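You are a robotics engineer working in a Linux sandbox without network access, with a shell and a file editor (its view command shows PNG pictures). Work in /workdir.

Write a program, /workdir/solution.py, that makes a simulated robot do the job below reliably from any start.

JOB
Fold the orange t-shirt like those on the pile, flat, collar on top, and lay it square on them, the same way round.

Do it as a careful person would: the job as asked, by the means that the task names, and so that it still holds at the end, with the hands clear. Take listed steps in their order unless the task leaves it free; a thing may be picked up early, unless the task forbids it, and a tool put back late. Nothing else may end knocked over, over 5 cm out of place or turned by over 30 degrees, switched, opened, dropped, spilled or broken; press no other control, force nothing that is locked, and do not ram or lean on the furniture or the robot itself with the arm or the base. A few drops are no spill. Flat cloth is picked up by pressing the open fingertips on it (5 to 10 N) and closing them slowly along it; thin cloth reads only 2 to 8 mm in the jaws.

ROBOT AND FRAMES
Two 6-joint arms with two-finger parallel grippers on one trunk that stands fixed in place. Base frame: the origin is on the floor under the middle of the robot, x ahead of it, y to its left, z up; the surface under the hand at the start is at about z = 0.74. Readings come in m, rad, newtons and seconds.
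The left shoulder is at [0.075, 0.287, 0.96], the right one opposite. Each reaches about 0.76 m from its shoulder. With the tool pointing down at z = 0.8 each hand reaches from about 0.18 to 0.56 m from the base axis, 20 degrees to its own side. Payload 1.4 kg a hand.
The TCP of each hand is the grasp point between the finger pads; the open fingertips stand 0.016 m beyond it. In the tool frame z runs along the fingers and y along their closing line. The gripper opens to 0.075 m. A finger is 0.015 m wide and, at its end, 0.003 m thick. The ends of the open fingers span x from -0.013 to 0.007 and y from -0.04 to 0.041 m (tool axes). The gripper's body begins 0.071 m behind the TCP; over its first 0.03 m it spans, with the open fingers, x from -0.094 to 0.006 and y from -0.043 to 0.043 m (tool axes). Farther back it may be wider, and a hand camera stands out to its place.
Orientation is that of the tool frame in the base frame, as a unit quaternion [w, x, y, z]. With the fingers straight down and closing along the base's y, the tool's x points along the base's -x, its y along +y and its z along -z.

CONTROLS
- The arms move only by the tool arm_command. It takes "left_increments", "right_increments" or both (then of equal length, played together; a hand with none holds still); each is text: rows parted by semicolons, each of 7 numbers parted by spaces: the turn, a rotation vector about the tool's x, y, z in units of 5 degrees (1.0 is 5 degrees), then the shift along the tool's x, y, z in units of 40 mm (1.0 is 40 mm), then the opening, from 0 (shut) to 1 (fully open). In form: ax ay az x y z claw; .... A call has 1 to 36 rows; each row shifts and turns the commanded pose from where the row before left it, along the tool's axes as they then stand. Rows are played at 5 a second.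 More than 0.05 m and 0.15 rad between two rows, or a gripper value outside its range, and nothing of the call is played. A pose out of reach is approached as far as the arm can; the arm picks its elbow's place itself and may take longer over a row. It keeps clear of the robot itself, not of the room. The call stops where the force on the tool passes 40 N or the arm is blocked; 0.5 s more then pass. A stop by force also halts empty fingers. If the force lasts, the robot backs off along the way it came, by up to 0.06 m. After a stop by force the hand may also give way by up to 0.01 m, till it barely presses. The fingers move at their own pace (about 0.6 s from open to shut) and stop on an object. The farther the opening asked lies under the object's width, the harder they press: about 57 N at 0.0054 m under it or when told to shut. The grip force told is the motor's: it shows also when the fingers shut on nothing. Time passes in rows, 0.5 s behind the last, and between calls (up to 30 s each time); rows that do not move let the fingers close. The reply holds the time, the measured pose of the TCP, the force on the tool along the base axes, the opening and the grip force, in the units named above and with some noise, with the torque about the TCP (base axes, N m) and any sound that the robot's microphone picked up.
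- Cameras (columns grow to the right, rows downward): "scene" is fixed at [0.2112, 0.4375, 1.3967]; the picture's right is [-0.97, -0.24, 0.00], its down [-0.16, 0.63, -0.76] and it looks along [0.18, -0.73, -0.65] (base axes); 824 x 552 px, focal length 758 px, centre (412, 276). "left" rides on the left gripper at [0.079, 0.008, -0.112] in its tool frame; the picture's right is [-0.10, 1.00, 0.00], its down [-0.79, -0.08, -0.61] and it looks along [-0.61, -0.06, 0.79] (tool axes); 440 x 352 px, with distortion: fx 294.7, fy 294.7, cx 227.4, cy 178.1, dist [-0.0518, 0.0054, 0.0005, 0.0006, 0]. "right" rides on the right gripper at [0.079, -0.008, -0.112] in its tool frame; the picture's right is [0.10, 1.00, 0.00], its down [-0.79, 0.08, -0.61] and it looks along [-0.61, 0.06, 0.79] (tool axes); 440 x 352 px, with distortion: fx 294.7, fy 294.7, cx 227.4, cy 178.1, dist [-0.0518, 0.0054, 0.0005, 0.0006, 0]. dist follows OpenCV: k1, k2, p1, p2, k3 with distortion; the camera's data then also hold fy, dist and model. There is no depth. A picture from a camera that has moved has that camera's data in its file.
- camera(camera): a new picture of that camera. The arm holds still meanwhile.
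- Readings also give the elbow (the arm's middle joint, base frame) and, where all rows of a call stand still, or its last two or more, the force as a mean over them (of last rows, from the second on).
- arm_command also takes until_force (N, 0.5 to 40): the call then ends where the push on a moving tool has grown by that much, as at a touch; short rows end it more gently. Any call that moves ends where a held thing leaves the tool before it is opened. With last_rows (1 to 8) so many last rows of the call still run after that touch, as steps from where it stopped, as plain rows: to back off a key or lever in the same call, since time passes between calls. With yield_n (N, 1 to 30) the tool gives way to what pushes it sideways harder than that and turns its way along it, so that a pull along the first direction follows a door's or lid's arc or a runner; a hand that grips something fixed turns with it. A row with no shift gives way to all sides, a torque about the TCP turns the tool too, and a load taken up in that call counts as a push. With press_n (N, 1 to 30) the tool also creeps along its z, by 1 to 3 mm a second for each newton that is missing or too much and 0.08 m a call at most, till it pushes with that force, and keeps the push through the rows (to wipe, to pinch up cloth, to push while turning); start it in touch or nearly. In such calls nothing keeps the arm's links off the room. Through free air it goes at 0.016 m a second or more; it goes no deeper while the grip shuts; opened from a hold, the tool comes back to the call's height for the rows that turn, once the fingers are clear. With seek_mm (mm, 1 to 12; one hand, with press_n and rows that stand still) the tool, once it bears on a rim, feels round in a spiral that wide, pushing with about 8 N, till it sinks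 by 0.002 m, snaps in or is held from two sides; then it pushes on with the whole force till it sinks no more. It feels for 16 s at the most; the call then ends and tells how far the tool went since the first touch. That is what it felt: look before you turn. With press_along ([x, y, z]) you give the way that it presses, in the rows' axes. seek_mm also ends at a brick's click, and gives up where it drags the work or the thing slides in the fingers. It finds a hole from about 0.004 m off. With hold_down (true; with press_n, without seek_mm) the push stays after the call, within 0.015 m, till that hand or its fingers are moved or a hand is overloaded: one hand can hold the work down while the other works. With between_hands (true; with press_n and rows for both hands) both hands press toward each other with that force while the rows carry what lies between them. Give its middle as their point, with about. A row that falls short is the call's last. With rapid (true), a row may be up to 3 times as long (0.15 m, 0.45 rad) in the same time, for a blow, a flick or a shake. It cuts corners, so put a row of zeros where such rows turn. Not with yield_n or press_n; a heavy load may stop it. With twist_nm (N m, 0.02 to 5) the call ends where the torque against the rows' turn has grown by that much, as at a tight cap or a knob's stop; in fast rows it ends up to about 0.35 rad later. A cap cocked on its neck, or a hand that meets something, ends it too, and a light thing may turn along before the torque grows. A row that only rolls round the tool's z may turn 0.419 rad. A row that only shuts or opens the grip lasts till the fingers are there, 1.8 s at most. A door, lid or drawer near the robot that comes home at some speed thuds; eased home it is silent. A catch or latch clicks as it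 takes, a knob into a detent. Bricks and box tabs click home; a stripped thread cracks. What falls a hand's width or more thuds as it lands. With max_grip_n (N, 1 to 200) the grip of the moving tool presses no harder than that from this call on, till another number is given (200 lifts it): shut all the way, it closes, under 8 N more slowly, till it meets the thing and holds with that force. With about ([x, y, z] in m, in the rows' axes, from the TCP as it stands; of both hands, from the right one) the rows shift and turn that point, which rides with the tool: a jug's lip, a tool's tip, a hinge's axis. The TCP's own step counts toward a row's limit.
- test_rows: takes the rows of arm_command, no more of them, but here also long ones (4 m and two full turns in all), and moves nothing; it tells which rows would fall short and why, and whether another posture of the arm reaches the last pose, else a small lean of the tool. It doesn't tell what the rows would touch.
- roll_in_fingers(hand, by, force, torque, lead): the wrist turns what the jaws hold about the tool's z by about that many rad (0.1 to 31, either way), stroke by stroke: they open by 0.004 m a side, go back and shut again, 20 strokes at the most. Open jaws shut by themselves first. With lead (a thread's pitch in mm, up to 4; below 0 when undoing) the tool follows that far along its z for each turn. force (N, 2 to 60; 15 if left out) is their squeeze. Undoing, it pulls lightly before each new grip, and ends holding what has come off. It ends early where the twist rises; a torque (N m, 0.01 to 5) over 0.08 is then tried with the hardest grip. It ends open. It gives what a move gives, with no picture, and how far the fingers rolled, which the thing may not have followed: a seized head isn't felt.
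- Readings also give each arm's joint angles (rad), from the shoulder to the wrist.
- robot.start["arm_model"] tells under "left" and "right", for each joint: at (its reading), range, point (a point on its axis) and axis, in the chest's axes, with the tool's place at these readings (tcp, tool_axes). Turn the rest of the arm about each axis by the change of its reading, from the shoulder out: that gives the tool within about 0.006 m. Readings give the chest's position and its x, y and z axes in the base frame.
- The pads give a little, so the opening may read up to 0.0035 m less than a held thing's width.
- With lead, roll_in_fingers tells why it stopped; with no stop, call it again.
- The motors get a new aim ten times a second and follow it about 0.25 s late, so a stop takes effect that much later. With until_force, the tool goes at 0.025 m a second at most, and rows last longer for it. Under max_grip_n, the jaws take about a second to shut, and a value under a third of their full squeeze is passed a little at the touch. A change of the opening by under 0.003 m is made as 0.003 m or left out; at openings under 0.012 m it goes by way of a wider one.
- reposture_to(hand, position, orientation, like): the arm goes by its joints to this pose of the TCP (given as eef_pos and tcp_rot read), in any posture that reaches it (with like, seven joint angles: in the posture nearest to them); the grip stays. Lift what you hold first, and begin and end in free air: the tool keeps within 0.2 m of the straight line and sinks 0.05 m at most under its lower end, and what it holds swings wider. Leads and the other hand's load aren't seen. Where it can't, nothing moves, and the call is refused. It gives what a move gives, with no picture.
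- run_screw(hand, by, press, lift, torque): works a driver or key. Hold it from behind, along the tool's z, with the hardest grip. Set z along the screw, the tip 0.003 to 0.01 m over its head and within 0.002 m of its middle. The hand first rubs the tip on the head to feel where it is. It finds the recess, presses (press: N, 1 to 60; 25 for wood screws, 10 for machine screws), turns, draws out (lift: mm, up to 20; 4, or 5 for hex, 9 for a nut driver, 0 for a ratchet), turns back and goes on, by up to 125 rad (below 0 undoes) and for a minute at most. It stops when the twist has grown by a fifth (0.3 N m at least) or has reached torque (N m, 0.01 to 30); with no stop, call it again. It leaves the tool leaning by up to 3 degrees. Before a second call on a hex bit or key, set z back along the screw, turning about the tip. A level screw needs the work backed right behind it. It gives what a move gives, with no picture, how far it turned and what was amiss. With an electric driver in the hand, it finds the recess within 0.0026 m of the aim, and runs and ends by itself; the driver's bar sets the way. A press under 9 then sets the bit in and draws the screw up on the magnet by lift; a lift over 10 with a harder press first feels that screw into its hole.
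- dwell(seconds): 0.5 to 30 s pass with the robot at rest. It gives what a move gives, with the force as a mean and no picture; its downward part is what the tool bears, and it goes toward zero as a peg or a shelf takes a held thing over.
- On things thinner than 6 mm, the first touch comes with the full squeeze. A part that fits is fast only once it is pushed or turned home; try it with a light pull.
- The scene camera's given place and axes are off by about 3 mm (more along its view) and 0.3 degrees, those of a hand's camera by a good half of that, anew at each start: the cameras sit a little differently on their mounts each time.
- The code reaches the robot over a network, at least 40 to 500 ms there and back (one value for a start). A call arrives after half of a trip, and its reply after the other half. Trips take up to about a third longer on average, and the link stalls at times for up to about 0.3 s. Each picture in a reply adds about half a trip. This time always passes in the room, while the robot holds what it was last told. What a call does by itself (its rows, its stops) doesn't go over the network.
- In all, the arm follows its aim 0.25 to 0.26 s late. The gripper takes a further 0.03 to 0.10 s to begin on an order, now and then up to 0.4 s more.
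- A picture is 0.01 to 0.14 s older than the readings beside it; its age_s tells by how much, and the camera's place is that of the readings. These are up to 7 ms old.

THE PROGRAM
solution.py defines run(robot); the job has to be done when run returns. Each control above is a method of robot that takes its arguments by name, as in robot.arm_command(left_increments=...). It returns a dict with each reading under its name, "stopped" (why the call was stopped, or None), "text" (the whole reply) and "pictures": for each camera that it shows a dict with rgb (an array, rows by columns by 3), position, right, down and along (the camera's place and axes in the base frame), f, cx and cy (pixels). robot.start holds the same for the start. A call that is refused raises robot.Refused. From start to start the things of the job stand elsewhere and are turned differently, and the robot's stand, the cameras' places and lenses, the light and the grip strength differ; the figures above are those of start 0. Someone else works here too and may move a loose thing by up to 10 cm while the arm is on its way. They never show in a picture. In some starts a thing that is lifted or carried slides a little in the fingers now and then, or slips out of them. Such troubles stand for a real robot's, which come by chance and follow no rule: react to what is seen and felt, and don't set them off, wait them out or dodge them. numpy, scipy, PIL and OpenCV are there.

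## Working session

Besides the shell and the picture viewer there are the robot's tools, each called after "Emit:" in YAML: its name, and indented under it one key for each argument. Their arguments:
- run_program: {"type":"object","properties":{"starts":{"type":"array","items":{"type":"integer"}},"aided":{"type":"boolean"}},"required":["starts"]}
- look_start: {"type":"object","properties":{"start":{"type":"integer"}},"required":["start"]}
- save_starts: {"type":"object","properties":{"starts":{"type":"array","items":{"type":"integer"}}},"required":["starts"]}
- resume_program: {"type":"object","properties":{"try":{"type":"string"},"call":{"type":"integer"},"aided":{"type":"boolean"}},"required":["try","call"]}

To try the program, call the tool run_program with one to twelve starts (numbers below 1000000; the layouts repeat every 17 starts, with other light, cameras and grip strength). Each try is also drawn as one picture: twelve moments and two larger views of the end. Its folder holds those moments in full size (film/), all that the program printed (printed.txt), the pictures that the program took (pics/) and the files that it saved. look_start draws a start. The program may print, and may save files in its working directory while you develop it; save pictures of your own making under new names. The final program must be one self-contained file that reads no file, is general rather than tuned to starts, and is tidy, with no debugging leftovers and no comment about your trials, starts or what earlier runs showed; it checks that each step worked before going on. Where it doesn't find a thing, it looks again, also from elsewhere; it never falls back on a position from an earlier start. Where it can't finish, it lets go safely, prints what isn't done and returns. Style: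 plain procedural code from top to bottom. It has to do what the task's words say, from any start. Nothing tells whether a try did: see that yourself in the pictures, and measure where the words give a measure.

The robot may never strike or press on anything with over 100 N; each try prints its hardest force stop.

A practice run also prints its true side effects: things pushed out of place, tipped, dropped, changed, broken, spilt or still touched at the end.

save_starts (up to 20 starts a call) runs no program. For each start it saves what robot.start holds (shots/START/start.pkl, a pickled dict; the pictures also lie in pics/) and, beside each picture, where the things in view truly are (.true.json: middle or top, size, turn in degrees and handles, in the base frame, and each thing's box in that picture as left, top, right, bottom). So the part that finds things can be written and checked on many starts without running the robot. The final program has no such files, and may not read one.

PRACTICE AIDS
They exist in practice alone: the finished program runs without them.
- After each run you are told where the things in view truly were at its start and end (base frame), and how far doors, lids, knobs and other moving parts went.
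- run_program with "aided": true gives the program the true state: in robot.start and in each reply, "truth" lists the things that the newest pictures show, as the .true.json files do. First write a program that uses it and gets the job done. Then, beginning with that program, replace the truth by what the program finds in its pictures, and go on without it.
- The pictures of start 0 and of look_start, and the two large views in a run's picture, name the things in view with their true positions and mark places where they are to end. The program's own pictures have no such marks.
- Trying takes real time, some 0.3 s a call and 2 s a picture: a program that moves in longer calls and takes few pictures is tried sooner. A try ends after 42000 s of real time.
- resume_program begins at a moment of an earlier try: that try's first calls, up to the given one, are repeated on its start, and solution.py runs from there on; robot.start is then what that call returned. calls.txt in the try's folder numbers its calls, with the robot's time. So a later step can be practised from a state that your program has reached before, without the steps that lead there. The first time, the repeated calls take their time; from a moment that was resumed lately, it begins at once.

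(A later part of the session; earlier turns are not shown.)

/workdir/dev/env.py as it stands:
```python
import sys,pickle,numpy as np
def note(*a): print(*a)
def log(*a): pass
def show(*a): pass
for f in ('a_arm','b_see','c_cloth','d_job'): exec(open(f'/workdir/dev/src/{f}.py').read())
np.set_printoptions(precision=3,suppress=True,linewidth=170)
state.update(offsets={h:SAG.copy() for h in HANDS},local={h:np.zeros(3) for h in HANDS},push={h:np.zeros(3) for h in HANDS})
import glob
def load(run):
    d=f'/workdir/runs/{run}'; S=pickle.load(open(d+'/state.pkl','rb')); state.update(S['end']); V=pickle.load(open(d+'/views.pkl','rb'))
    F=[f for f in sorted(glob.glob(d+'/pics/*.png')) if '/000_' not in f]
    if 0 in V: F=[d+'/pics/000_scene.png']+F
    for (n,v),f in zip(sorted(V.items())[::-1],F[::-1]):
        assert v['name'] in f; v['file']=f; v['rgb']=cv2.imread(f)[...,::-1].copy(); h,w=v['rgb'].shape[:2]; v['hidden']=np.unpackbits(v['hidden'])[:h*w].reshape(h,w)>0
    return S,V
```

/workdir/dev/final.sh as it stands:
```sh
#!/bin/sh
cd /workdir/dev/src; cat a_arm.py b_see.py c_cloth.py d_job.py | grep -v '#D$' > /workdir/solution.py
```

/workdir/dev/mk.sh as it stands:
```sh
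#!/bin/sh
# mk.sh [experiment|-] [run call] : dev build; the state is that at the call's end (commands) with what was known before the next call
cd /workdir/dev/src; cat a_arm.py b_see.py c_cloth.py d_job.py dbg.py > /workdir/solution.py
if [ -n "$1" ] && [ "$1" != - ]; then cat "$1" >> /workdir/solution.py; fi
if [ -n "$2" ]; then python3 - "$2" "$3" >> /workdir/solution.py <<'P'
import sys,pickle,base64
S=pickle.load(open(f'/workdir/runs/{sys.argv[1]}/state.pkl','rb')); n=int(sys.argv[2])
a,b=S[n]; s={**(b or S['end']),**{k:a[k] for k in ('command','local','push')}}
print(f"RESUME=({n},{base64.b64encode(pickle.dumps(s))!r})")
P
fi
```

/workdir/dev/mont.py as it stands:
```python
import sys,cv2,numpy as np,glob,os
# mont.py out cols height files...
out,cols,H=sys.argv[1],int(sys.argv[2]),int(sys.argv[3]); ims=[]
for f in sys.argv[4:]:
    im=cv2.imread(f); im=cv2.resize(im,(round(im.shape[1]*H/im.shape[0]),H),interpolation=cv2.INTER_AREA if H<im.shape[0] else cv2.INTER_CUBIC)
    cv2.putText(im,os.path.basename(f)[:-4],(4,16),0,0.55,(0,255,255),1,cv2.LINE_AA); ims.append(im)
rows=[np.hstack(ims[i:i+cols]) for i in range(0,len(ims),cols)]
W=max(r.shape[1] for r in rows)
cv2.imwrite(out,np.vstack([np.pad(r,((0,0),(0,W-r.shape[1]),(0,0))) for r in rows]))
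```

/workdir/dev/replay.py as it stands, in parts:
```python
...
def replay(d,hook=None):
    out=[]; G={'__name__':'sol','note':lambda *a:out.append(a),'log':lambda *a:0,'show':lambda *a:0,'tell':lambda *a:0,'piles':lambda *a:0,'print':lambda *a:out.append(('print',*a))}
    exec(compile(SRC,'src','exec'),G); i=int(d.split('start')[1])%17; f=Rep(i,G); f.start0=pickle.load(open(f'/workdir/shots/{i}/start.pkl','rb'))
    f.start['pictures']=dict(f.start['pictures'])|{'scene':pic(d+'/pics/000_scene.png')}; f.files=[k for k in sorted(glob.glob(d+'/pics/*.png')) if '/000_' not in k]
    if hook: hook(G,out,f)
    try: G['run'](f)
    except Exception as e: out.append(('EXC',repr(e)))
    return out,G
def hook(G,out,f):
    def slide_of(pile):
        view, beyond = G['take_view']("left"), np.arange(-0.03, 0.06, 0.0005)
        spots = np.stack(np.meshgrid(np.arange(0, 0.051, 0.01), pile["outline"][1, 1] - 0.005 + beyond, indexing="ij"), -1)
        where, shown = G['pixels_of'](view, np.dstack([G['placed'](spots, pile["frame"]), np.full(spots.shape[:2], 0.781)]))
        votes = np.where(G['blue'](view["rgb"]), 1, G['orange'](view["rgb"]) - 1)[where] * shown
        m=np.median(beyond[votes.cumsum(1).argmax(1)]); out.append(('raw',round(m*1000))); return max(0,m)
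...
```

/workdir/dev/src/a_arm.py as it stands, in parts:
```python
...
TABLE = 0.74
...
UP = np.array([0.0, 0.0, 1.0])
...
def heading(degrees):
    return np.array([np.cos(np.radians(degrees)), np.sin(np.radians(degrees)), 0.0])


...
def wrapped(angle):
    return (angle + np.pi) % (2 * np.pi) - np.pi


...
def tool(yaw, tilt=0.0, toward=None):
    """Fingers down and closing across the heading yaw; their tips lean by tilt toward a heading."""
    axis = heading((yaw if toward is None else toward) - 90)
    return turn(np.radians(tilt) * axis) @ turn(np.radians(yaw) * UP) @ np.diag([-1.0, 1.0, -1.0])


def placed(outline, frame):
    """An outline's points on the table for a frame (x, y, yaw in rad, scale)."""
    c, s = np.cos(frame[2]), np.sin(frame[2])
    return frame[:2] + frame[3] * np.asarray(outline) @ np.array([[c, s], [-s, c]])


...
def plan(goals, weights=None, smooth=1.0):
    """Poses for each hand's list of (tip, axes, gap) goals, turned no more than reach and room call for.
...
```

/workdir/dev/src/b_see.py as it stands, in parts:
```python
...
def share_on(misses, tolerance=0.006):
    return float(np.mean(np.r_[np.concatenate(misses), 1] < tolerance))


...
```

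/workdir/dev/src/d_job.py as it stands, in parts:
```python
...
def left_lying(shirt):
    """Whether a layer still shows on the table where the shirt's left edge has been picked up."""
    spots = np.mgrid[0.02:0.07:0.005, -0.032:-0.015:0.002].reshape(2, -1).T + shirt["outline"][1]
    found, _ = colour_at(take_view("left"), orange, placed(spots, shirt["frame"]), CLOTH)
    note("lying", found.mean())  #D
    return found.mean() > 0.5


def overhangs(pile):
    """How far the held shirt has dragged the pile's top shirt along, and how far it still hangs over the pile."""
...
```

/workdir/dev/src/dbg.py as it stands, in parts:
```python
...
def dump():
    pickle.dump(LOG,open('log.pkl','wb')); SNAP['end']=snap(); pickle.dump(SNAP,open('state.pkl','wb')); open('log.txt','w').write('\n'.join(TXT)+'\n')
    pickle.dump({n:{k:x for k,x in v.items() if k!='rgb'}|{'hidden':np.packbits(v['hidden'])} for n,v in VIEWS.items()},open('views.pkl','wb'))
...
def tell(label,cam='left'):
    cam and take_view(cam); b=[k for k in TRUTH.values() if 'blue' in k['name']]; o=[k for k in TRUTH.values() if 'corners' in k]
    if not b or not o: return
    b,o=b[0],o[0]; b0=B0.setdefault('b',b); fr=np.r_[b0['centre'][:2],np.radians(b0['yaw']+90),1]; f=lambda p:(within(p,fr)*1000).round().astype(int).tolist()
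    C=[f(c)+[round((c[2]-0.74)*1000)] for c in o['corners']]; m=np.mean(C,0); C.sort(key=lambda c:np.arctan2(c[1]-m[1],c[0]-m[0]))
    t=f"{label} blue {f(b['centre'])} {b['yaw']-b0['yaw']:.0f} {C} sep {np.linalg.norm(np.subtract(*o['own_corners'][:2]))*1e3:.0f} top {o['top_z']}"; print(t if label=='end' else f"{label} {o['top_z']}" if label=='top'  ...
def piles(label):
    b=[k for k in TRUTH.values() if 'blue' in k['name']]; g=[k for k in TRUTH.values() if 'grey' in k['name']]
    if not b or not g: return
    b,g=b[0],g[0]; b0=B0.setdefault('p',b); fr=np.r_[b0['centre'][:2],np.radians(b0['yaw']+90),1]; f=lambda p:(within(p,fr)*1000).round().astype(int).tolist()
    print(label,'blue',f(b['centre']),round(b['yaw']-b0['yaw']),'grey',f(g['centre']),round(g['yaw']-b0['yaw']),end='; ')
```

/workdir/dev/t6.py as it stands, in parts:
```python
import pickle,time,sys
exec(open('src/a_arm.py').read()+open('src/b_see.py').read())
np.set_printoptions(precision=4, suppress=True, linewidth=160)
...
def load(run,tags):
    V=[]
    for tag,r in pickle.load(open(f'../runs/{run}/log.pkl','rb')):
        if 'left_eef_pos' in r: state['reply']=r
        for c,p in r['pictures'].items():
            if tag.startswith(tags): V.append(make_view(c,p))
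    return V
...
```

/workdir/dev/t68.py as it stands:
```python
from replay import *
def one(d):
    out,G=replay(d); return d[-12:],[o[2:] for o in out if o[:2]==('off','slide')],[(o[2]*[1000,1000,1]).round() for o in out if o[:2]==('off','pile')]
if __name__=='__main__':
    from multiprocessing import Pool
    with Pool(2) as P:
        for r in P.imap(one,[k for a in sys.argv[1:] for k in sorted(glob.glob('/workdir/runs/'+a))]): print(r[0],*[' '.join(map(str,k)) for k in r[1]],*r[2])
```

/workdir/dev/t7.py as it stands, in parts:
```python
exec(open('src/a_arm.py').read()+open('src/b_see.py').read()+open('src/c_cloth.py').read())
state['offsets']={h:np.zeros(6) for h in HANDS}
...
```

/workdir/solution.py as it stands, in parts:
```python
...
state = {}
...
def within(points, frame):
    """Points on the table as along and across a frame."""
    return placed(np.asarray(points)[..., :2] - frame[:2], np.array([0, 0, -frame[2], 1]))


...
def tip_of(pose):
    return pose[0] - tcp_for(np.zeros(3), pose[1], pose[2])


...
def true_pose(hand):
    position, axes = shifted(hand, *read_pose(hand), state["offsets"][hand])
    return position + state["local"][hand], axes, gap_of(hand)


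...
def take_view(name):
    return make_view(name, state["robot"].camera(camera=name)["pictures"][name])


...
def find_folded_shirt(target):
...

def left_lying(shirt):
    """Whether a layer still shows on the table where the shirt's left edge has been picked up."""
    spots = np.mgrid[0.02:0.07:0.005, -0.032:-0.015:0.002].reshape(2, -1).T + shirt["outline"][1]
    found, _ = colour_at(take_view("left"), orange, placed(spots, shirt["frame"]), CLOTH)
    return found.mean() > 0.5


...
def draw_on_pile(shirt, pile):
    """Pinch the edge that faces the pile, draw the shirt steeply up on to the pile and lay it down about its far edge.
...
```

```bash
cd /workdir/dev; python3 - <<'E'
import re
p='src/b_see.py'; s=open(p).read()
s=re.sub(r'    found = \{"form": form, "frame": frame \+ np.r_\[x\[:3\], 0\], "outline": outline_of\(x\[3:first\]\),\n             "match": share_on\(misses\), "colour": colour, "raised": raised\}\n.*#D\n    return found\n',
'    return {"form": form, "frame": frame + np.r_[x[:3], 0], "outline": outline_of(x[3:first]),\n            "match": share_on(misses), "colour": colour, "raised": raised}\n',s)
open(p,'w').write(s)
for p in ('src/c_cloth.py','src/d_job.py'):
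    s=open(p).read(); open(p,'w').write('\n\n'+s.lstrip('\n'))
E
./final.sh; diff old/final_150.py ../solution.py; timeout 500 python3 fake.py
```

```text
619,621c619,620
<     found = {"form": form, "frame": frame + np.r_[x[:3], 0], "outline": outline_of(x[3:first]),
<              "match": share_on(misses), "colour": colour, "raised": raised}
<     return found
---
>     return {"form": form, "frame": frame + np.r_[x[:3], 0], "outline": outline_of(x[3:first]),
>             "match": share_on(misses), "colour": colour, "raised": raised}
627a627
> 
739a740
> 
1006c1007
< def even_up(pile, side, uppermost):
---
> def even_up(pile, side, uppermost, stroke=0.025):
1023c1024
<     move({"left": [low] + [(close[0] + 0.025 * heading(yaw - 90 * side), *close[1:])] * 2}, 0.008)
---
>     move({"left": [low] + [(close[0] + stroke * heading(yaw - 90 * side), *close[1:])] * 2}, 0.008)
1092c1093
<     move(plan({"left": [lay(54, -0.009, 14), lay(48, -0.008, 11), lay(40, -0.006, 6), lay(30, -0.001)]}, firm), 0.006)
---
>     move(plan({"left": [lay(54, -0.01, 14), lay(48, -0.01, 11), lay(40, -0.008, 6), lay(30, -0.003)]}, firm), 0.006)
1094,1095c1095,1096
<     farther = min(0.002 + 0.6 * min(hanging, 0.03) + max(0.6 * pile["dragged"], pile["dragged"] - 0.007), 0.05)
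<     down = [lay(18, 0.003 + 0.5 * farther), lay(8, 0.004 + farther), lay(2, 0.004 + farther)]
---
>     farther = min(0.6 * min(hanging, 0.03) + max(0.75 * pile["dragged"], pile["dragged"] - 0.005), 0.05)
>     down = [lay(18, 0.002 + 0.5 * farther), lay(8, 0.003 + farther), lay(2, 0.003 + farther)]
1154a1156,1164
> def ready_pile():
>     """Even up the pile's right side, a little farther each time, till its top shirt is seen to have given way."""
>     pile = find_pile()
>     for stroke in (0.02, 0.0235, 0.027):
>         attempt(even_up, pile, -1, pile, stroke)
>         if offset_from(find_pile()["frame"], pile["frame"])[1] > 0.004:
>             break
> 
> 
1202,1203c1212
<         pile = find_pile()
<         attempt(even_up, pile, -1, pile)
---
>         ready_pile()
0 folded t=262 {}
1 folded t=257 {}
2 folded t=257 {}
3 folded t=258 {'r1': (0.004, 0)}
4 folded t=277 {'r1': (0.005, 0)}
5 folded t=263 {}
6 folded t=256 {'r5': (0.01, 0)}
7 folded t=252 {}
8 folded t=254 {}
9 folded t=269 {}
10 folded t=276 {'r1': (0.004, 0)}
11 folded t=259 {}
12 folded t=255 {}
13 folded t=258 {'r1': (0.004, 0), 'r5': (0.012, 0)}
14 folded t=257 {}
15 folded t=263 {'r1': (0.004, 0)}
16 folded t=257 {}
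```

```bash
cd /workdir/dev; cp ../solution.py old/final_152.py; cp -r src old/src_152; python3 -c "print([(n,n%17) for n in range(259,283)])"
```

```text
[(259, 4), (260, 5), (261, 6), (262, 7), (263, 8), (264, 9), (265, 10), (266, 11), (267, 12), (268, 13), (269, 14), (270, 15), (271, 16), (272, 0), (273, 1), (274, 2), (275, 3), (276, 4), (277, 5), (278, 6), (279, 7), (280, 8), (281, 9), (282, 10)]
```

Emit:
run_program:
  starts: [261,262,263,264,266,267,268,270,271,272,274,275]

```text
start 261: the program ran to its end; ended at 250 s after 119 calls; force stops 0; side effects: none; picture: runs/152_start261/film.png
truly, at the start (base frame, m): orange t-shirt middle [0.501, -0.103, 0.742], its own corners (two of the hem, then the upper outer ends) [[0.242, -0.287, 0.742], [0.24, 0.078, 0.743], [0.626, 0.172, 0.743], [0.629, -0.377, 0.743]], the middle of its top edge [0.725, -0.102, 0.742], 100% lying open
truly, at the end (base frame, m): orange t-shirt middle [0.53, 0.385, 0.793], its own corners (two of the hem, then the upper outer ends) [[0.641, 0.378, 0.791], [0.627, 0.341, 0.789], [0.571, 0.389, 0.787], [0.508, 0.39, 0.789]], the middle of its top edge [0.643, 0.349, 0.784], 27% lying open; folded blue t-shirt middle [0.53, 0.396, 0.771], turned -115.0 degrees; folded grey t-shirt middle [0.527, 0.38, 0.75], turned -116.0 degrees
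The t-shirt lies folded on the pile.

start 262: the program ran to its end; ended at 240 s after 118 calls; force stops 0; side effects: none; picture: runs/152_start262/film.png
truly, at the start (base frame, m): orange t-shirt middle [0.456, -0.009, 0.742], its own corners (two of the hem, then the upper outer ends) [[0.211, -0.21, 0.742], [0.183, 0.154, 0.742], [0.562, 0.275, 0.743], [0.603, -0.273, 0.743]], the middle of its top edge [0.679, 0.008, 0.742], 100% lying open; folded blue t-shirt middle [0.435, 0.427, 0.771], turned -89.0 degrees; folded grey t-shirt middle [0.435, 0.429, 0.75], turned -90.0 degrees
truly, at the end (base frame, m): orange t-shirt middle [0.433, 0.44, 0.794], its own corners (two of the hem, then the upper outer ends) [[0.552, 0.457, 0.791], [0.542, 0.453, 0.786], [0.467, 0.491, 0.8], [0.436, 0.403, 0.793]], the middle of its top edge [0.539, 0.44, 0.792], 25% lying open; folded blue t-shirt middle [0.435, 0.434, 0.771], turned -88.0 degrees; folded grey t-shirt middle [0.435, 0.43, 0.75], turned -90.0 degrees
The t-shirt lies folded on the pile.

start 263: the program ran to its end; ended at 259 s after 123 calls; force stops 0; side effects: none; picture: runs/152_start263/film.png
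truly, at the start (base frame, m): orange t-shirt middle [0.452, -0.016, 0.742], its own corners (two of the hem, then the upper outer ends) [[0.175, -0.171, 0.742], [0.212, 0.192, 0.742], [0.606, 0.244, 0.742], [0.55, -0.302, 0.742]], the middle of its top edge [0.675, -0.039, 0.742], 100% lying open; folded blue t-shirt middle [0.303, 0.45, 0.771], turned -76.0 degrees; folded grey t-shirt middle [0.306, 0.457, 0.75], turned -77.0 degrees
truly, at the end (base frame, m): orange t-shirt middle [0.297, 0.472, 0.793], its own corners (two of the hem, then the upper outer ends) [[0.392, 0.512, 0.793], [0.393, 0.499, 0.791], [0.337, 0.545, 0.796], [0.332, 0.431, 0.79]], the middle of its top edge [0.41, 0.497, 0.785], 25% lying open; folded blue t-shirt middle [0.295, 0.475, 0.771], turned -75.0 degrees; folded grey t-shirt middle [0.306, 0.46, 0.75], turned -77.0 degrees
The t-shirt lies folded on the pile.

start 264: the program ran to its end; ended at 260 s after 118 calls; force stops 0; side effects: none; picture: runs/152_start264/film.png
truly, at the start (base frame, m): orange t-shirt middle [0.447, -0.016, 0.742], its own corners (two of the hem, then the upper outer ends) [[0.176, -0.181, 0.742], [0.2, 0.183, 0.742], [0.591, 0.25, 0.743], [0.556, -0.298, 0.743]], the middle of its top edge [0.67, -0.03, 0.742], 100% lying open; folded blue t-shirt middle [0.503, 0.432, 0.771], turned -68.0 degrees; folded grey t-shirt middle [0.504, 0.435, 0.75], turned -70.0 degrees
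truly, at the end (base frame, m): orange t-shirt middle [0.496, 0.431, 0.794], its own corners (two of the hem, then the upper outer ends) [[0.583, 0.512, 0.791], [0.598, 0.476, 0.793], [0.521, 0.499, 0.8], [0.495, 0.413, 0.79]], the middle of its top edge [0.59, 0.479, 0.793], 26% lying open; folded blue t-shirt middle [0.499, 0.439, 0.771], turned -68.0 degrees; folded grey t-shirt middle [0.503, 0.436, 0.75], turned -70.0 degrees
The t-shirt lies folded on the pile.

start 266: the program ran to its end; ended at 278 s after 129 calls; force stops 0; side effects: none; picture: runs/152_start266/film.png
truly, at the start (base frame, m): orange t-shirt middle [0.481, -0.057, 0.742], its own corners (two of the hem, then the upper outer ends) [[0.204, -0.212, 0.742], [0.241, 0.151, 0.742], [0.635, 0.203, 0.743], [0.579, -0.343, 0.743]], the middle of its top edge [0.704, -0.08, 0.742], 100% lying open; folded blue t-shirt middle [0.399, 0.404, 0.771], turned -69.0 degrees; folded grey t-shirt middle [0.401, 0.408, 0.75], turned -70.0 degrees
truly, at the end (base frame, m): orange t-shirt middle [0.375, 0.436, 0.792], its own corners (two of the hem, then the upper outer ends) [[0.452, 0.516, 0.792], [0.483, 0.483, 0.794], [0.394, 0.45, 0.789], [0.344, 0.414, 0.79]], the middle of its top edge [0.468, 0.49, 0.796], 27% lying open; folded blue t-shirt middle [0.356, 0.458, 0.771], turned -59.0 degrees; folded grey t-shirt middle [0.399, 0.41, 0.75], turned -70.0 degrees
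Trying again: a shirt is no longer where it was seen.
Not done: the folded t-shirt does not lie square on the pile (it is off by up to 3.4 cm and 7 degrees).

start 267: the program ran to its end; ended at 245 s after 118 calls; force stops 0; side effects: none; picture: runs/152_start267/film.png
truly, at the start (base frame, m): orange t-shirt middle [0.462, -0.022, 0.742], its own corners (two of the hem, then the upper outer ends) [[0.199, -0.2, 0.742], [0.205, 0.164, 0.743], [0.593, 0.25, 0.743], [0.585, -0.299, 0.743]], the middle of its top edge [0.686, -0.026, 0.742], 100% lying open; folded blue t-shirt middle [0.442, 0.472, 0.771], turned -91.0 degrees; folded grey t-shirt middle [0.442, 0.472, 0.75], turned -93.0 degrees
truly, at the end (base frame, m): orange t-shirt middle [0.443, 0.483, 0.794], its own corners (two of the hem, then the upper outer ends) [[0.55, 0.52, 0.792], [0.546, 0.493, 0.789], [0.508, 0.514, 0.793], [0.428, 0.476, 0.798]], the middle of its top edge [0.553, 0.478, 0.792], 25% lying open; folded blue t-shirt middle [0.436, 0.491, 0.771], turned -91.0 degrees; folded grey t-shirt middle [0.442, 0.472, 0.75], turned -93.0 degrees
The t-shirt lies folded on the pile.

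start 268: the program ran to its end; ended at 259 s after 129 calls; force stops 0; side effects: none; picture: runs/152_start268/film.png
truly, at the start (base frame, m): orange t-shirt middle [0.542, -0.135, 0.742], its own corners (two of the hem, then the upper outer ends) [[0.253, -0.266, 0.742], [0.321, 0.093, 0.743], [0.717, 0.111, 0.742], [0.615, -0.428, 0.743]], the middle of its top edge [0.762, -0.177, 0.742], 100% lying open; folded blue t-shirt middle [0.427, 0.36, 0.771], turned -117.0 degrees; folded grey t-shirt middle [0.428, 0.365, 0.75], turned -118.0 degrees
truly, at the end (base frame, m): orange t-shirt middle [0.429, 0.374, 0.794], its own corners (two of the hem, then the upper outer ends) [[0.52, 0.33, 0.792], [0.516, 0.304, 0.792], [0.467, 0.401, 0.795], [0.415, 0.393, 0.792]], the middle of its top edge [0.526, 0.302, 0.79], 25% lying open; folded blue t-shirt middle [0.428, 0.361, 0.771], turned -118.0 degrees
The t-shirt lies folded on the pile.

start 270: the program ran to its end; ended at 280 s after 125 calls; force stops 0; side effects: none; picture: runs/152_start270/film.png
truly, at the start (base frame, m): orange t-shirt middle [0.493, -0.005, 0.742], its own corners (two of the hem, then the upper outer ends) [[0.231, -0.184, 0.742], [0.236, 0.181, 0.743], [0.624, 0.267, 0.743], [0.616, -0.281, 0.743]], the middle of its top edge [0.717, -0.008, 0.742], 100% lying open; folded blue t-shirt middle [0.515, 0.451, 0.771], turned -72.0 degrees; folded grey t-shirt middle [0.517, 0.458, 0.75], turned -74.0 degrees
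truly, at the end (base frame, m): orange t-shirt middle [0.504, 0.458, 0.794], its own corners (two of the hem, then the upper outer ends) [[0.595, 0.511, 0.793], [0.618, 0.495, 0.79], [0.516, 0.513, 0.795], [0.518, 0.441, 0.798]], the middle of its top edge [0.606, 0.486, 0.793], 25% lying open; folded blue t-shirt middle [0.512, 0.458, 0.771], turned -71.0 degrees; folded grey t-shirt middle [0.516, 0.459, 0.75], turned -73.0 degrees
The t-shirt lies folded on the pile.

start 271: the program ran to its end; ended at 311 s after 134 calls; force stops 0; side effects: none; picture: runs/152_start271/film.png
truly, at the start (base frame, m): orange t-shirt middle [0.457, -0.112, 0.742], its own corners (two of the hem, then the upper outer ends) [[0.193, -0.289, 0.742], [0.201, 0.075, 0.742], [0.589, 0.159, 0.743], [0.578, -0.389, 0.742]], the middle of its top edge [0.681, -0.117, 0.742], 100% lying open; folded blue t-shirt middle [0.356, 0.334, 0.771], turned -98.0 degrees; folded grey t-shirt middle [0.357, 0.328, 0.75], turned -100.0 degrees
truly, at the end (base frame, m): orange t-shirt middle [0.351, 0.337, 0.795], its own corners (two of the hem, then the upper outer ends) [[0.471, 0.342, 0.793], [0.469, 0.321, 0.792], [0.405, 0.378, 0.803], [0.348, 0.319, 0.801]], the middle of its top edge [0.45, 0.305, 0.797], 25% lying open; folded blue t-shirt middle [0.359, 0.34, 0.771], turned -100.0 degrees; folded grey t-shirt middle [0.357, 0.329, 0.75], turned -100.0 degrees
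The t-shirt lies folded on the pile.

start 272: the program ran to its end; ended at 268 s after 131 calls; force stops 0; side effects: none; picture: runs/152_start272/film.png
truly, at the start (base frame, m): orange t-shirt middle [0.457, -0.049, 0.742], its own corners (two of the hem, then the upper outer ends) [[0.19, -0.221, 0.742], [0.205, 0.144, 0.742], [0.594, 0.221, 0.743], [0.573, -0.328, 0.743]], the middle of its top edge [0.681, -0.057, 0.742], 100% lying open; folded blue t-shirt middle [0.383, 0.349, 0.771], turned -95.0 degrees; folded grey t-shirt middle [0.383, 0.346, 0.75], turned -96.0 degrees
truly, at the end (base frame, m): orange t-shirt middle [0.38, 0.354, 0.793], its own corners (two of the hem, then the upper outer ends) [[0.48, 0.36, 0.798], [0.482, 0.358, 0.792], [0.437, 0.41, 0.797], [0.402, 0.32, 0.79]], the middle of its top edge [0.494, 0.346, 0.793], 25% lying open; folded grey t-shirt middle [0.383, 0.347, 0.75], turned -96.0 degrees
The t-shirt lies folded on the pile.

start 274: the program ran to its end; ended at 288 s after 138 calls; force stops 0; side effects: none; picture: runs/152_start274/film.png
truly, at the start (base frame, m): orange t-shirt middle [0.436, -0.041, 0.742], its own corners (two of the hem, then the upper outer ends) [[0.176, -0.223, 0.742], [0.177, 0.142, 0.743], [0.563, 0.233, 0.743], [0.562, -0.316, 0.743]], the middle of its top edge [0.66, -0.042, 0.742], 100% lying open; folded blue t-shirt middle [0.388, 0.411, 0.771], turned -61.0 degrees; folded grey t-shirt middle [0.388, 0.412, 0.75], turned -63.0 degrees
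truly, at the end (base frame, m): orange t-shirt middle [0.374, 0.418, 0.794], its own corners (two of the hem, then the upper outer ends) [[0.449, 0.501, 0.788], [0.46, 0.476, 0.792], [0.392, 0.496, 0.795], [0.394, 0.387, 0.791]], the middle of its top edge [0.479, 0.468, 0.792], 24% lying open; folded blue t-shirt middle [0.379, 0.421, 0.771], turned -61.0 degrees; folded grey t-shirt middle [0.387, 0.413, 0.75], turned -63.0 degrees
The t-shirt lies folded on the pile.

start 275: the program ran to its end; ended at 276 s after 137 calls; force stops 0; side effects: none; picture: runs/152_start275/film.png
truly, at the start (base frame, m): orange t-shirt middle [0.514, -0.114, 0.742], its own corners (two of the hem, then the upper outer ends) [[0.252, -0.293, 0.742], [0.257, 0.071, 0.742], [0.644, 0.158, 0.743], [0.637, -0.39, 0.743]], the middle of its top edge [0.738, -0.117, 0.742], 100% lying open; folded blue t-shirt middle [0.501, 0.345, 0.771], turned -96.0 degrees; folded grey t-shirt middle [0.502, 0.341, 0.75], turned -97.0 degrees
truly, at the end (base frame, m): orange t-shirt middle [0.495, 0.35, 0.794], its own corners (two of the hem, then the upper outer ends) [[0.597, 0.346, 0.791], [0.599, 0.323, 0.794], [0.519, 0.387, 0.795], [0.472, 0.341, 0.796]], the middle of its top edge [0.613, 0.332, 0.79], 25% lying open
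The t-shirt lies folded on the pile.
```

```bash
cd /workdir/dev; cat mkf.py; python3 fin2.py /tmp/f.png 300 '152*'; python3 - <<'E'
import glob,json,cv2,numpy as np
rows=[]
for s in (266,):
    d='/workdir/runs/152_start%d'%s
    fs=sorted(glob.glob(d+'/pics/*left.png'))
    fs=fs[-9:-1]
    ims=[]
    for f in fs:
        im=cv2.imread(f); cv2.putText(im,'%d %s'%(s,f.split('/')[-1][:3]),(4,16),0,0.5,(0,255,255),1); ims.append(im)
    rows+= [np.hstack(ims[:4]),np.hstack(ims[4:])]
cv2.imwrite('/tmp/g.png',np.vstack(rows[:4]))
E
sed -n 95,129p /workdir/runs/152_start266/calls.txt | tr '\n' ';'
```

```text
# mkf.py run : append the resume state of a final-build run at the look after the draw
import replay as R,sys,pickle,base64,copy
d='/workdir/runs/'+sys.argv[1]; R.SRC=open(f'/workdir/dev/old/final_{sys.argv[1][:3]}.py').read(); K={}
def hook(G,out,f):
    def pat(shirt): K.update(copy.deepcopy({k:v for k,v in G['state'].items() if k not in('robot','reply')})); raise SystemError
    G['pat_flat']=pat
R.replay(d,hook); n=[int(l.split()[0]) for l in open(d+'/calls.txt') if 'camera' in l][-2]
open('/workdir/solution.py','a').write(f"RESUME=({n},{base64.b64encode(pickle.dumps(K))!r})\n"); print(n,K['pile']['dragged'])
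95 197.2 s camera;96 201.8 s arm_command;97 203.1 s arm_command;98 203.2 s camera;99 204.5 s arm_command;100 207.1 s arm_command;101 209.1 s arm_command;102 209.3 s camera;103 213.2 s arm_command;104 217.3 s arm_command;105 220.7 s arm_command;106 220.9 s camera;107 225.4 s arm_command;108 227.2 s arm_command;109 231.5 s arm_command;110 231.6 s camera;111 238.7 s arm_command;112 239.9 s arm_command;113 240.0 s camera;114 241.8 s arm_command;115 242.8 s arm_command;116 245.9 s arm_command;117 250.2 s arm_command;118 250.3 s camera;119 255.1 s arm_command;120 256.4 s arm_command;121 258.5 s arm_command;122 260.5 s arm_command;123 262.6 s arm_command;124 264.9 s arm_command;125 267.0 s arm_command;126 269.1 s arm_command;127 273.6 s arm_command;128 273.7 s camera;129 278.3 s arm_command;
```

View /tmp/g.png

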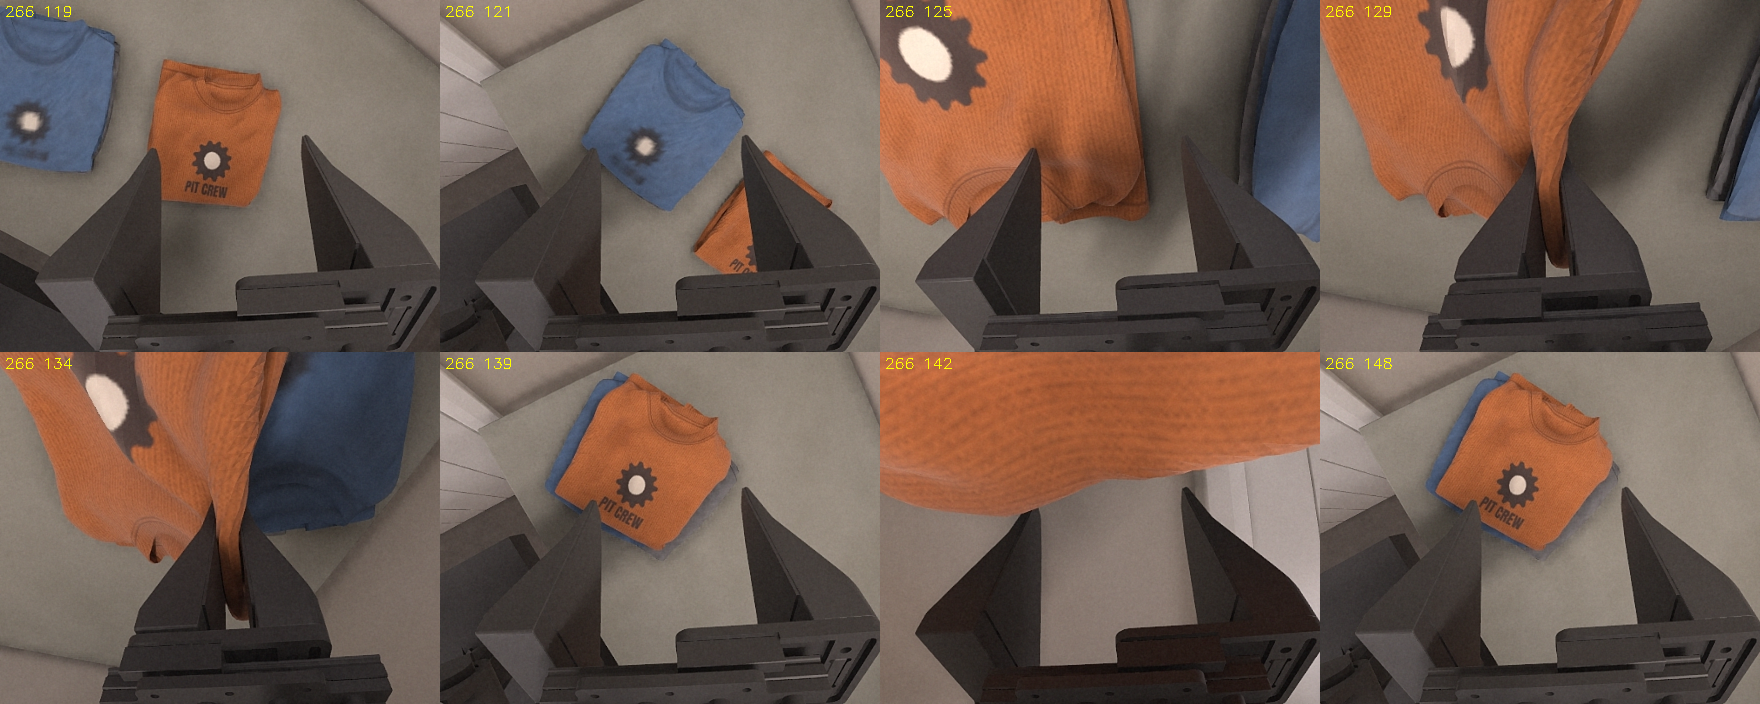

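View /tmp/f.png

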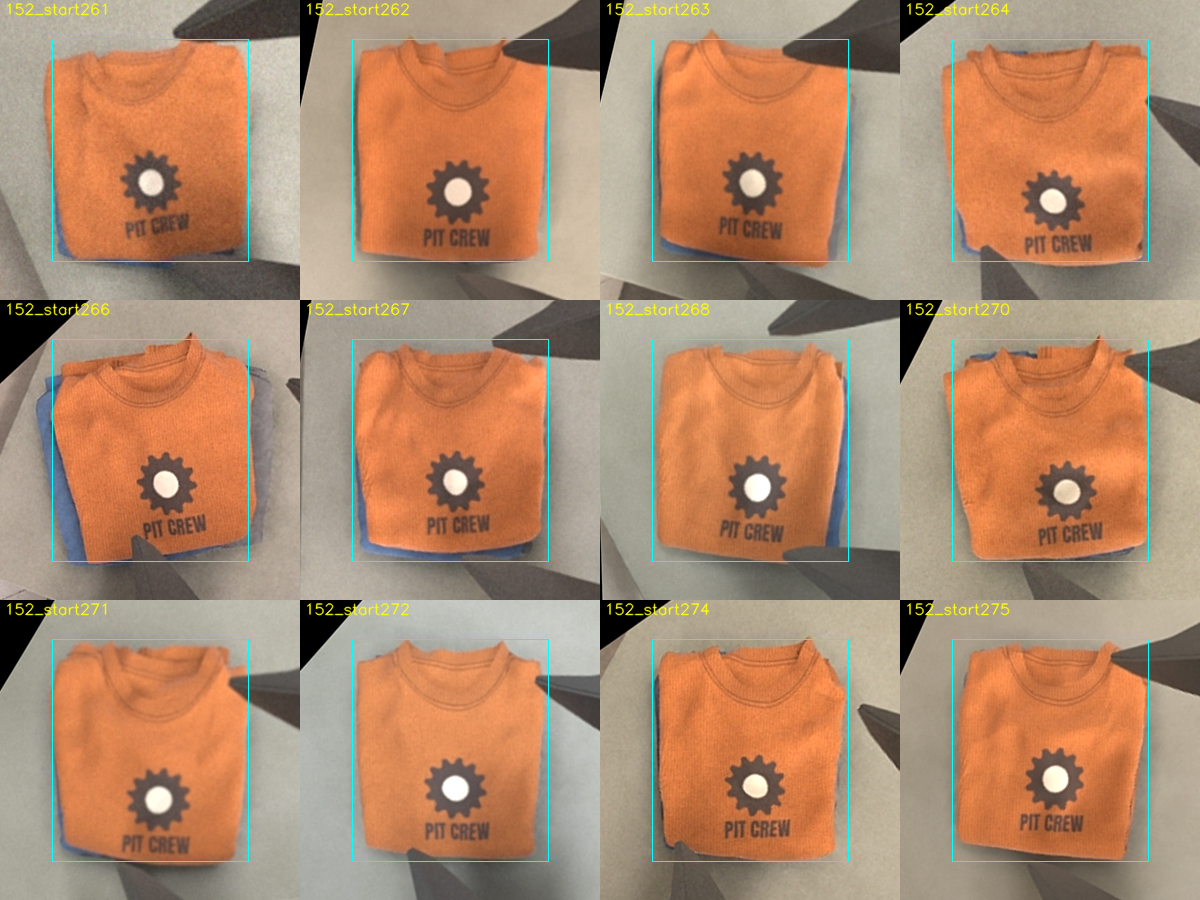

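```bash
cd /workdir/dev; timeout 280 python3 t68.py '152*' 2>&1 | tail -12; cat > mkd.py <<'E'
# mkd.py run xfile : dev build that resumes a final-build run after the draw's pinch has been checked
import replay as R,sys,pickle,base64,copy,os,glob
run=sys.argv[1]; d='/workdir/runs/'+run; c=f'/tmp/draw_{run}.pkl'
if not os.path.exists(c):
    R.SRC=open(d+'/solution.py').read(); K={}
    def hook(G,out,f):
        total=len(f.files)
        def ll(shirt):
            G['take_view']('left'); K.update(copy.deepcopy({k:v for k,v in G['state'].items() if k not in('robot','reply')})); K['shirt']=dict(shirt); K['k']=total-len(f.files)
            for k in('shirt','pile'): K[k].pop('colour')
            raise SystemError
        G['left_lying']=ll
    R.replay(d,hook); n=[int(l.split()[0]) for l in open(d+'/calls.txt') if 'camera' in l][K.pop('k')-1]; pickle.dump((n,K),open(c,'wb'))
n,K=pickle.load(open(c,'rb')); os.system('/workdir/dev/mk.sh '+sys.argv[2])
open('/workdir/solution.py','a').write(f"RESUME=({n},{base64.b64encode(pickle.dumps(K))!r})\n"); print(run,n)
E
cat > src/xd0.py <<'E'
def job():
    G=globals(); keep={k:G[k] for k in('move','travel','pinch','take_view','check_place','left_lying')}
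    for k in keep: G[k]=lambda *a,**b:None
    def ll(shirt): G.update(keep); take_view('left'); return False
    G['left_lying']=ll
    draw_on_pile(state['shirt'],state['pile']); finish()
def finish():
    find_folded_shirt(state['pile']['seen at']); piles('after'); tell('end',None)
def where(label):
    take_view('left'); b=[k for k in TRUTH.values() if 'blue' in k['name']]; o=[k for k in TRUTH.values() if 'corners' in k][0]
    fr=state['pile']['frame']; f=lambda p:(within(p,fr)*1000).round().astype(int).tolist()+[round((p[2]-0.74)*1000)]
    print(label,'tip',f(tip_of(true_pose('left'))),'blue',b and (f(b[0]['centre']),b[0]['yaw'],b[0]['tilt']),'own',*[f(c) for c in o['own_corners']],'mid',f(o['centre']),'cor',*[f(c) for c in o['corners']])
E
cat src/xd0.py > src/xd1.py; cat >> src/xd1.py <<'E'
_move=move
def move(paths,step=0.04):
    if step>0.0125: return _move(paths,step)
    for p in paths['left']:
        _move({'left':[p]},step); where('s')
E
python3 mkd.py 152_start266 xd1.py
```

```text
152_start261 0.012 hang 0.009 [1. 5. 4.]
152_start262 -0.0 hang -0.003 [ 1.  3. -0.]
152_start263
152_start264 -0.003 hang 0.016 [-3. -1.  4.]
152_start266 0.06 hang 0.001 [-6. 33.  8.]
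152_start267 0.018 hang 0.008
152_start268 -0.003 hang -0.001 [ 1. 10. -3.]
152_start270 0.0 hang 0.013 [-4.  1.  7.]
152_start271 0.003 hang 0.008 [-2. -6.  3.]
152_start272 0.004 hang 0.011 [ 0.  1. -0.]
152_start274 0.009 hang 0.0 [-4.  5.  0.]
152_start275 0.004 hang 0.007 [-2.  1. -3.]
152_start266 102
```

Emit:
resume_program:
  try: "152_start266"
  call: 102
  aided: true

```text
start 266: the program ran to its end; ended at 243 s after 35 calls; force stops 0; side effects: none; picture: runs/153_start266/film.png
truly, at the start (base frame, m): orange t-shirt middle [0.481, -0.057, 0.742], its own corners (two of the hem, then the upper outer ends) [[0.204, -0.212, 0.742], [0.241, 0.151, 0.742], [0.635, 0.203, 0.743], [0.579, -0.343, 0.743]], the middle of its top edge [0.704, -0.08, 0.742], 100% lying open; folded blue t-shirt middle [0.399, 0.404, 0.771], turned -69.0 degrees; folded grey t-shirt middle [0.401, 0.408, 0.75], turned -70.0 degrees
truly, at the end (base frame, m): orange t-shirt middle [0.373, 0.436, 0.793], its own corners (two of the hem, then the upper outer ends) [[0.452, 0.513, 0.792], [0.482, 0.483, 0.793], [0.393, 0.45, 0.79], [0.343, 0.414, 0.79]], the middle of its top edge [0.469, 0.489, 0.795], 26% lying open; folded blue t-shirt middle [0.355, 0.458, 0.771], turned -60.0 degrees; folded grey t-shirt middle [0.399, 0.41, 0.75], turned -70.0 degrees
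7.0, 0) own [94, -85, 91] [105, -107, 66] [12, -95, 73] [-44, -99, 50] mid [-8, -109, 70] cor [-106, -165, 10] [99, -190, 7] [91, -56, 139] [-110, -35, 125]
s tip [8, -65, 155] blue ([4, 18, 38], -67.0, 5) own [94, -70, 111] [107, -91, 78] [13, -78, 92] [-42, -78, 73] mid [-6, -88, 87] cor [-102, -135, 14] [100, -154, 8] [96, -44, 165] [-102, -14, 144]
s tip [8, -56, 166] blue ([2, 30, 41], -65.0, 8) own [94, -58, 122] [107, -77, 85] [14, -68, 101] [-42, -68, 83] mid [-6, -77, 97] cor [-99, -121, 19] [92, -135, 11] [96, -34, 176] [-102, -5, 155]
s tip [6, -40, 168] blue ([-3, 41, 41], -65.0, 10) own [91, -44, 124] [105, -64, 88] [11, -55, 103] [-45, -56, 86] mid [-8, -64, 100] cor [-102, -115, 25] [91, -126, 17] [94, -18, 177] [-105, 8, 156]
s tip [5, -24, 162] blue ([-5, 50, 39], -64.0, 9) own [90, -28, 117] [104, -50, 83] [11, -41, 97] [-45, -44, 81] mid [-9, -52, 96] cor [-104, -109, 26] [100, -118, 17] [92, -2, 171] [-115, 16, 154]
s tip [5, -24, 163] blue ([-5, 50, 39], -64.0, 10) own [91, -28, 119] [105, -49, 84] [11, -41, 98] [-45, -44, 82] mid [-9, -52, 97] cor [-104, -108, 27] [99, -118, 18] [93, -2, 172] [-115, 16, 155]
s tip [4, -12, 154] blue ([-8, 57, 37], -63.0, 8) own [89, -17, 111] [104, -41, 78] [11, -32, 91] [-46, -36, 75] mid [-9, -44, 91] cor [-106, -107, 27] [100, -117, 20] [92, 12, 163] [-117, 28, 144]
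s tip [5, 6, 140] blue ([-9, 62, 34], -61.0, 4) own [90, -4, 98] [105, -31, 69] [11, -22, 80] [-46, -30, 66] mid [-10, -34, 82] cor [-105, -106, 30] [100, -117, 20] [92, 30, 147] [-117, 44, 126]
s tip [9, 27, 122] blue ([-8, 63, 31], -60.0, 0) own [95, 21, 79] [109, -16, 58] [15, -8, 67] [-43, -19, 57] mid [-6, -20, 72] cor [-104, -99, 35] [101, -112, 21] [93, 59, 119] [-112, 65, 103]
[128] off slide 0.06 hang 0.001
s30 blue [0, 0] 0 sep 45 ; s tip [15, 68, 93] blue ([-8, 63, 31], -60.0, 0) own [100, 48, 59] [116, 6, 54] [22, 16, 58] [-38, 6, 51] mid [-1, 9, 63] cor [-101, -75, 42] [97, -103, 25] [101, 96, 97] [-108, 100, 74]
s tip [14, 99, 67] blue ([-8, 63, 31], -60.0, 0) own [102, 75, 51] [118, 35, 54] [23, 41, 49] [-37, 27, 50] mid [1, 33, 57] cor [-95, -59, 58] [108, -68, 35] [101, 127, 72] [-115, 118, 60]
s tip [13, 102, 52] blue ([-8, 63, 31], -60.0, 0) own [102, 75, 52] [118, 36, 54] [23, 41, 49] [-36, 28, 50] mid [0, 35, 54] cor [-93, -58, 62] [108, -67, 38] [98, 134, 60] [-117, 119, 57]
after blue [0, 0] 0 grey [14, -64] -10; end blue [0, 0] 0 [[-102, -110, 56], [100, -143, 33], [112, 64, 50], [-104, 68, 54]] sep 42 top 0.826
```

```bash
cd /workdir/dev; head -5 /workdir/runs/153_start266/printed.txt; ls /workdir/runs/153_start266/pics/*.png | tr '\n' ' ' | sed 's#/workdir/runs/153_start266/pics/##g'; python3 mont.py /tmp/g.png 4 352 $(ls /workdir/runs/153_start266/pics/*left.png | tail -17 | head -8)
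```

```text
s tip [5, -226, 114] blue ([11, 3, 31], -67.0, 0) own [93, -207, 74] [96, -212, 53] [7, -232, 59] [-46, -241, 32] mid [-8, -248, 56] cor [-105, -313, 11] [104, -333, 8] [84, -179, 111] [-111, -172, 102]
s tip [4, -171, 112] blue ([11, 3, 31], -67.0, 0) own [93, -154, 73] [97, -158, 52] [9, -179, 58] [-45, -190, 31] mid [-7, -197, 55] cor [-103, -264, 11] [106, -278, 8] [90, -133, 102] [-110, -123, 103]
s tip [3, -99, 125] blue ([11, 3, 31], -67.0, 0) own [92, -91, 84] [100, -118, 62] [10, -106, 66] [-46, -115, 42] mid [-8, -123, 63] cor [-105, -183, 8] [103, -205, 12] [87, -64, 129] [-111, -51, 116]
s tip [5, -83, 133] blue ([11, 3, 31], -67.0, 0) own [94, -85, 91] [105, -107, 66] [12, -95, 73] [-44, -99, 50] mid [-8, -109, 70] cor [-106, -165, 10] [99, -190, 7] [91, -56, 139] [-110, -35, 125]
s tip [8, -65, 155] blue ([4, 18, 38], -67.0, 5) own [94, -70, 111] [107, -91, 78] [13, -78, 92] [-42, -78, 73] mid [-6, -88, 87] cor [-102, -135, 14] [100, -154, 8] [96, -44, 165] [-102, -14, 144]
130_left.png 131_left.png 133_left.png 135_left.png 138_left.png 140_left.png 142_left.png 144_left.png 146_left.png 148_left.png 150_left.png 152_left.png 155_left.png 157_left.png 158_left.png 160_left.png 162_left.png 164_left.png 168_left.png 
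```

View /tmp/g.png

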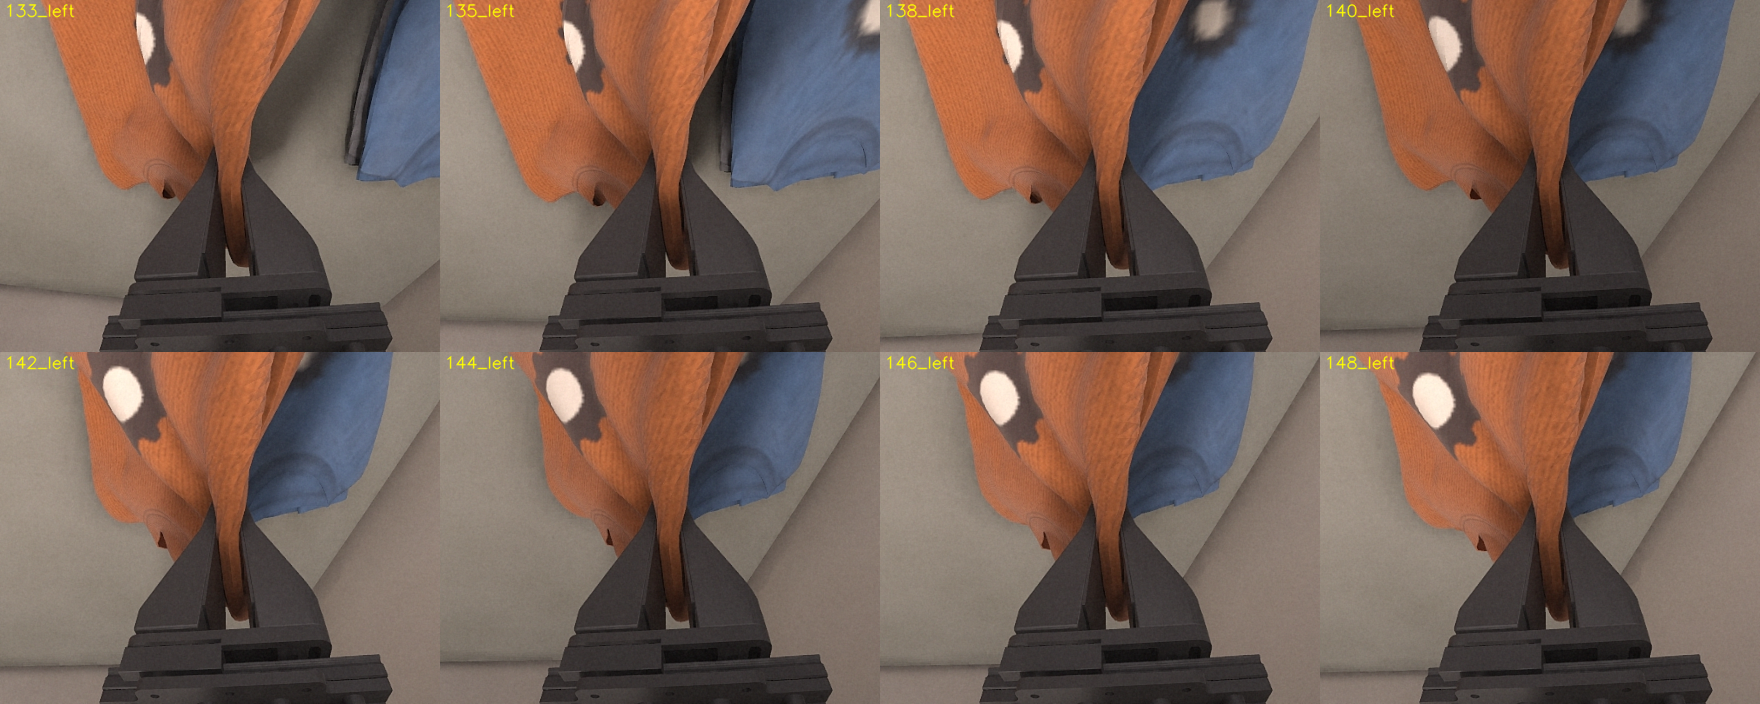

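```bash
cd /workdir/dev; cat src/xd0.py > src/xd2.py; cat >> src/xd2.py <<'E'
def draw_on_pile(shirt, pile):
    left_lying(shirt); piles('before'); tell('start',None); print()
    frame, place, half = shirt["frame"], pile["frame"], shirt["outline"][1, 1]
    yaw = np.degrees(place[2])
    held = np.array([0.02, half - 0.064])
    start, radius = within(placed(held, frame), place), half + held[1] + 0.01
    line = held[0] - 0.015 - 0.025 * wrapped(frame[2] - place[2])
    def goal(across, height, lean=0):
        along = np.interp(across, [start[1] + 0.015, start[1] + 0.08, 0, 0.07], [start[0], line, line, held[0] - 0.001])
        return np.r_[placed([along, across], place), TABLE + height], tool(yaw, lean, yaw + 90), 0.0
    firm = {"left": (4, 1, 1)}
    move(plan({"left": [goal(start[1] + 0.005, 0.115, 6)]}, firm), 0.012)
    for step,way in WAYS:
        move(plan({"left": [goal(a/1000,radius+h/1000,l) for a,h,l in way]}, firm), step); where('s'); print('   seen',np.round(overhangs(pile),3))
    def lay(slope, drawn, lean=0):
        out, height = radius * heading(slope)[:2]
        return goal(drawn - half + out, 0.045 + height, lean)
    move(plan({"left": [lay(54, -0.01, 14), lay(48, -0.01, 11), lay(40, -0.008, 6), lay(30, -0.003)]}, firm), 0.006)
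    pile["dragged"], hanging = overhangs(pile)
    farther = min(0.6 * min(hanging, 0.03) + max(0.75 * pile["dragged"], pile["dragged"] - 0.005), 0.05)
    down = [lay(18, 0.002 + 0.5 * farther), lay(8, 0.003 + farther), lay(2, 0.003 + farther)]
    move(plan({"left": down}, firm), 0.006)
    tip, axes, _ = down[-1]
    away = [(tip + 0.028 * heading(yaw + 90) + high * UP, axes, 0.06) for high in (0.004, 0.007, 0.03, 0.08)]
    move(plan({"left": away}, firm), 0.03)
E
cp src/xd2.py src/xdB.py; cat >> src/xdB.py <<'E'
WAYS=[(0.012,[(-170,-25,12),(-140,-5,15),(-110,12,15),(-90,19,15)]),(0.007,[(-70,21,15),(-52,21,15)]),(0.007,[(-37,21,15),(-20,14,15)])]
E
python3 mkd.py 152_start266 xdB.py
```

```text
152_start266 102
```

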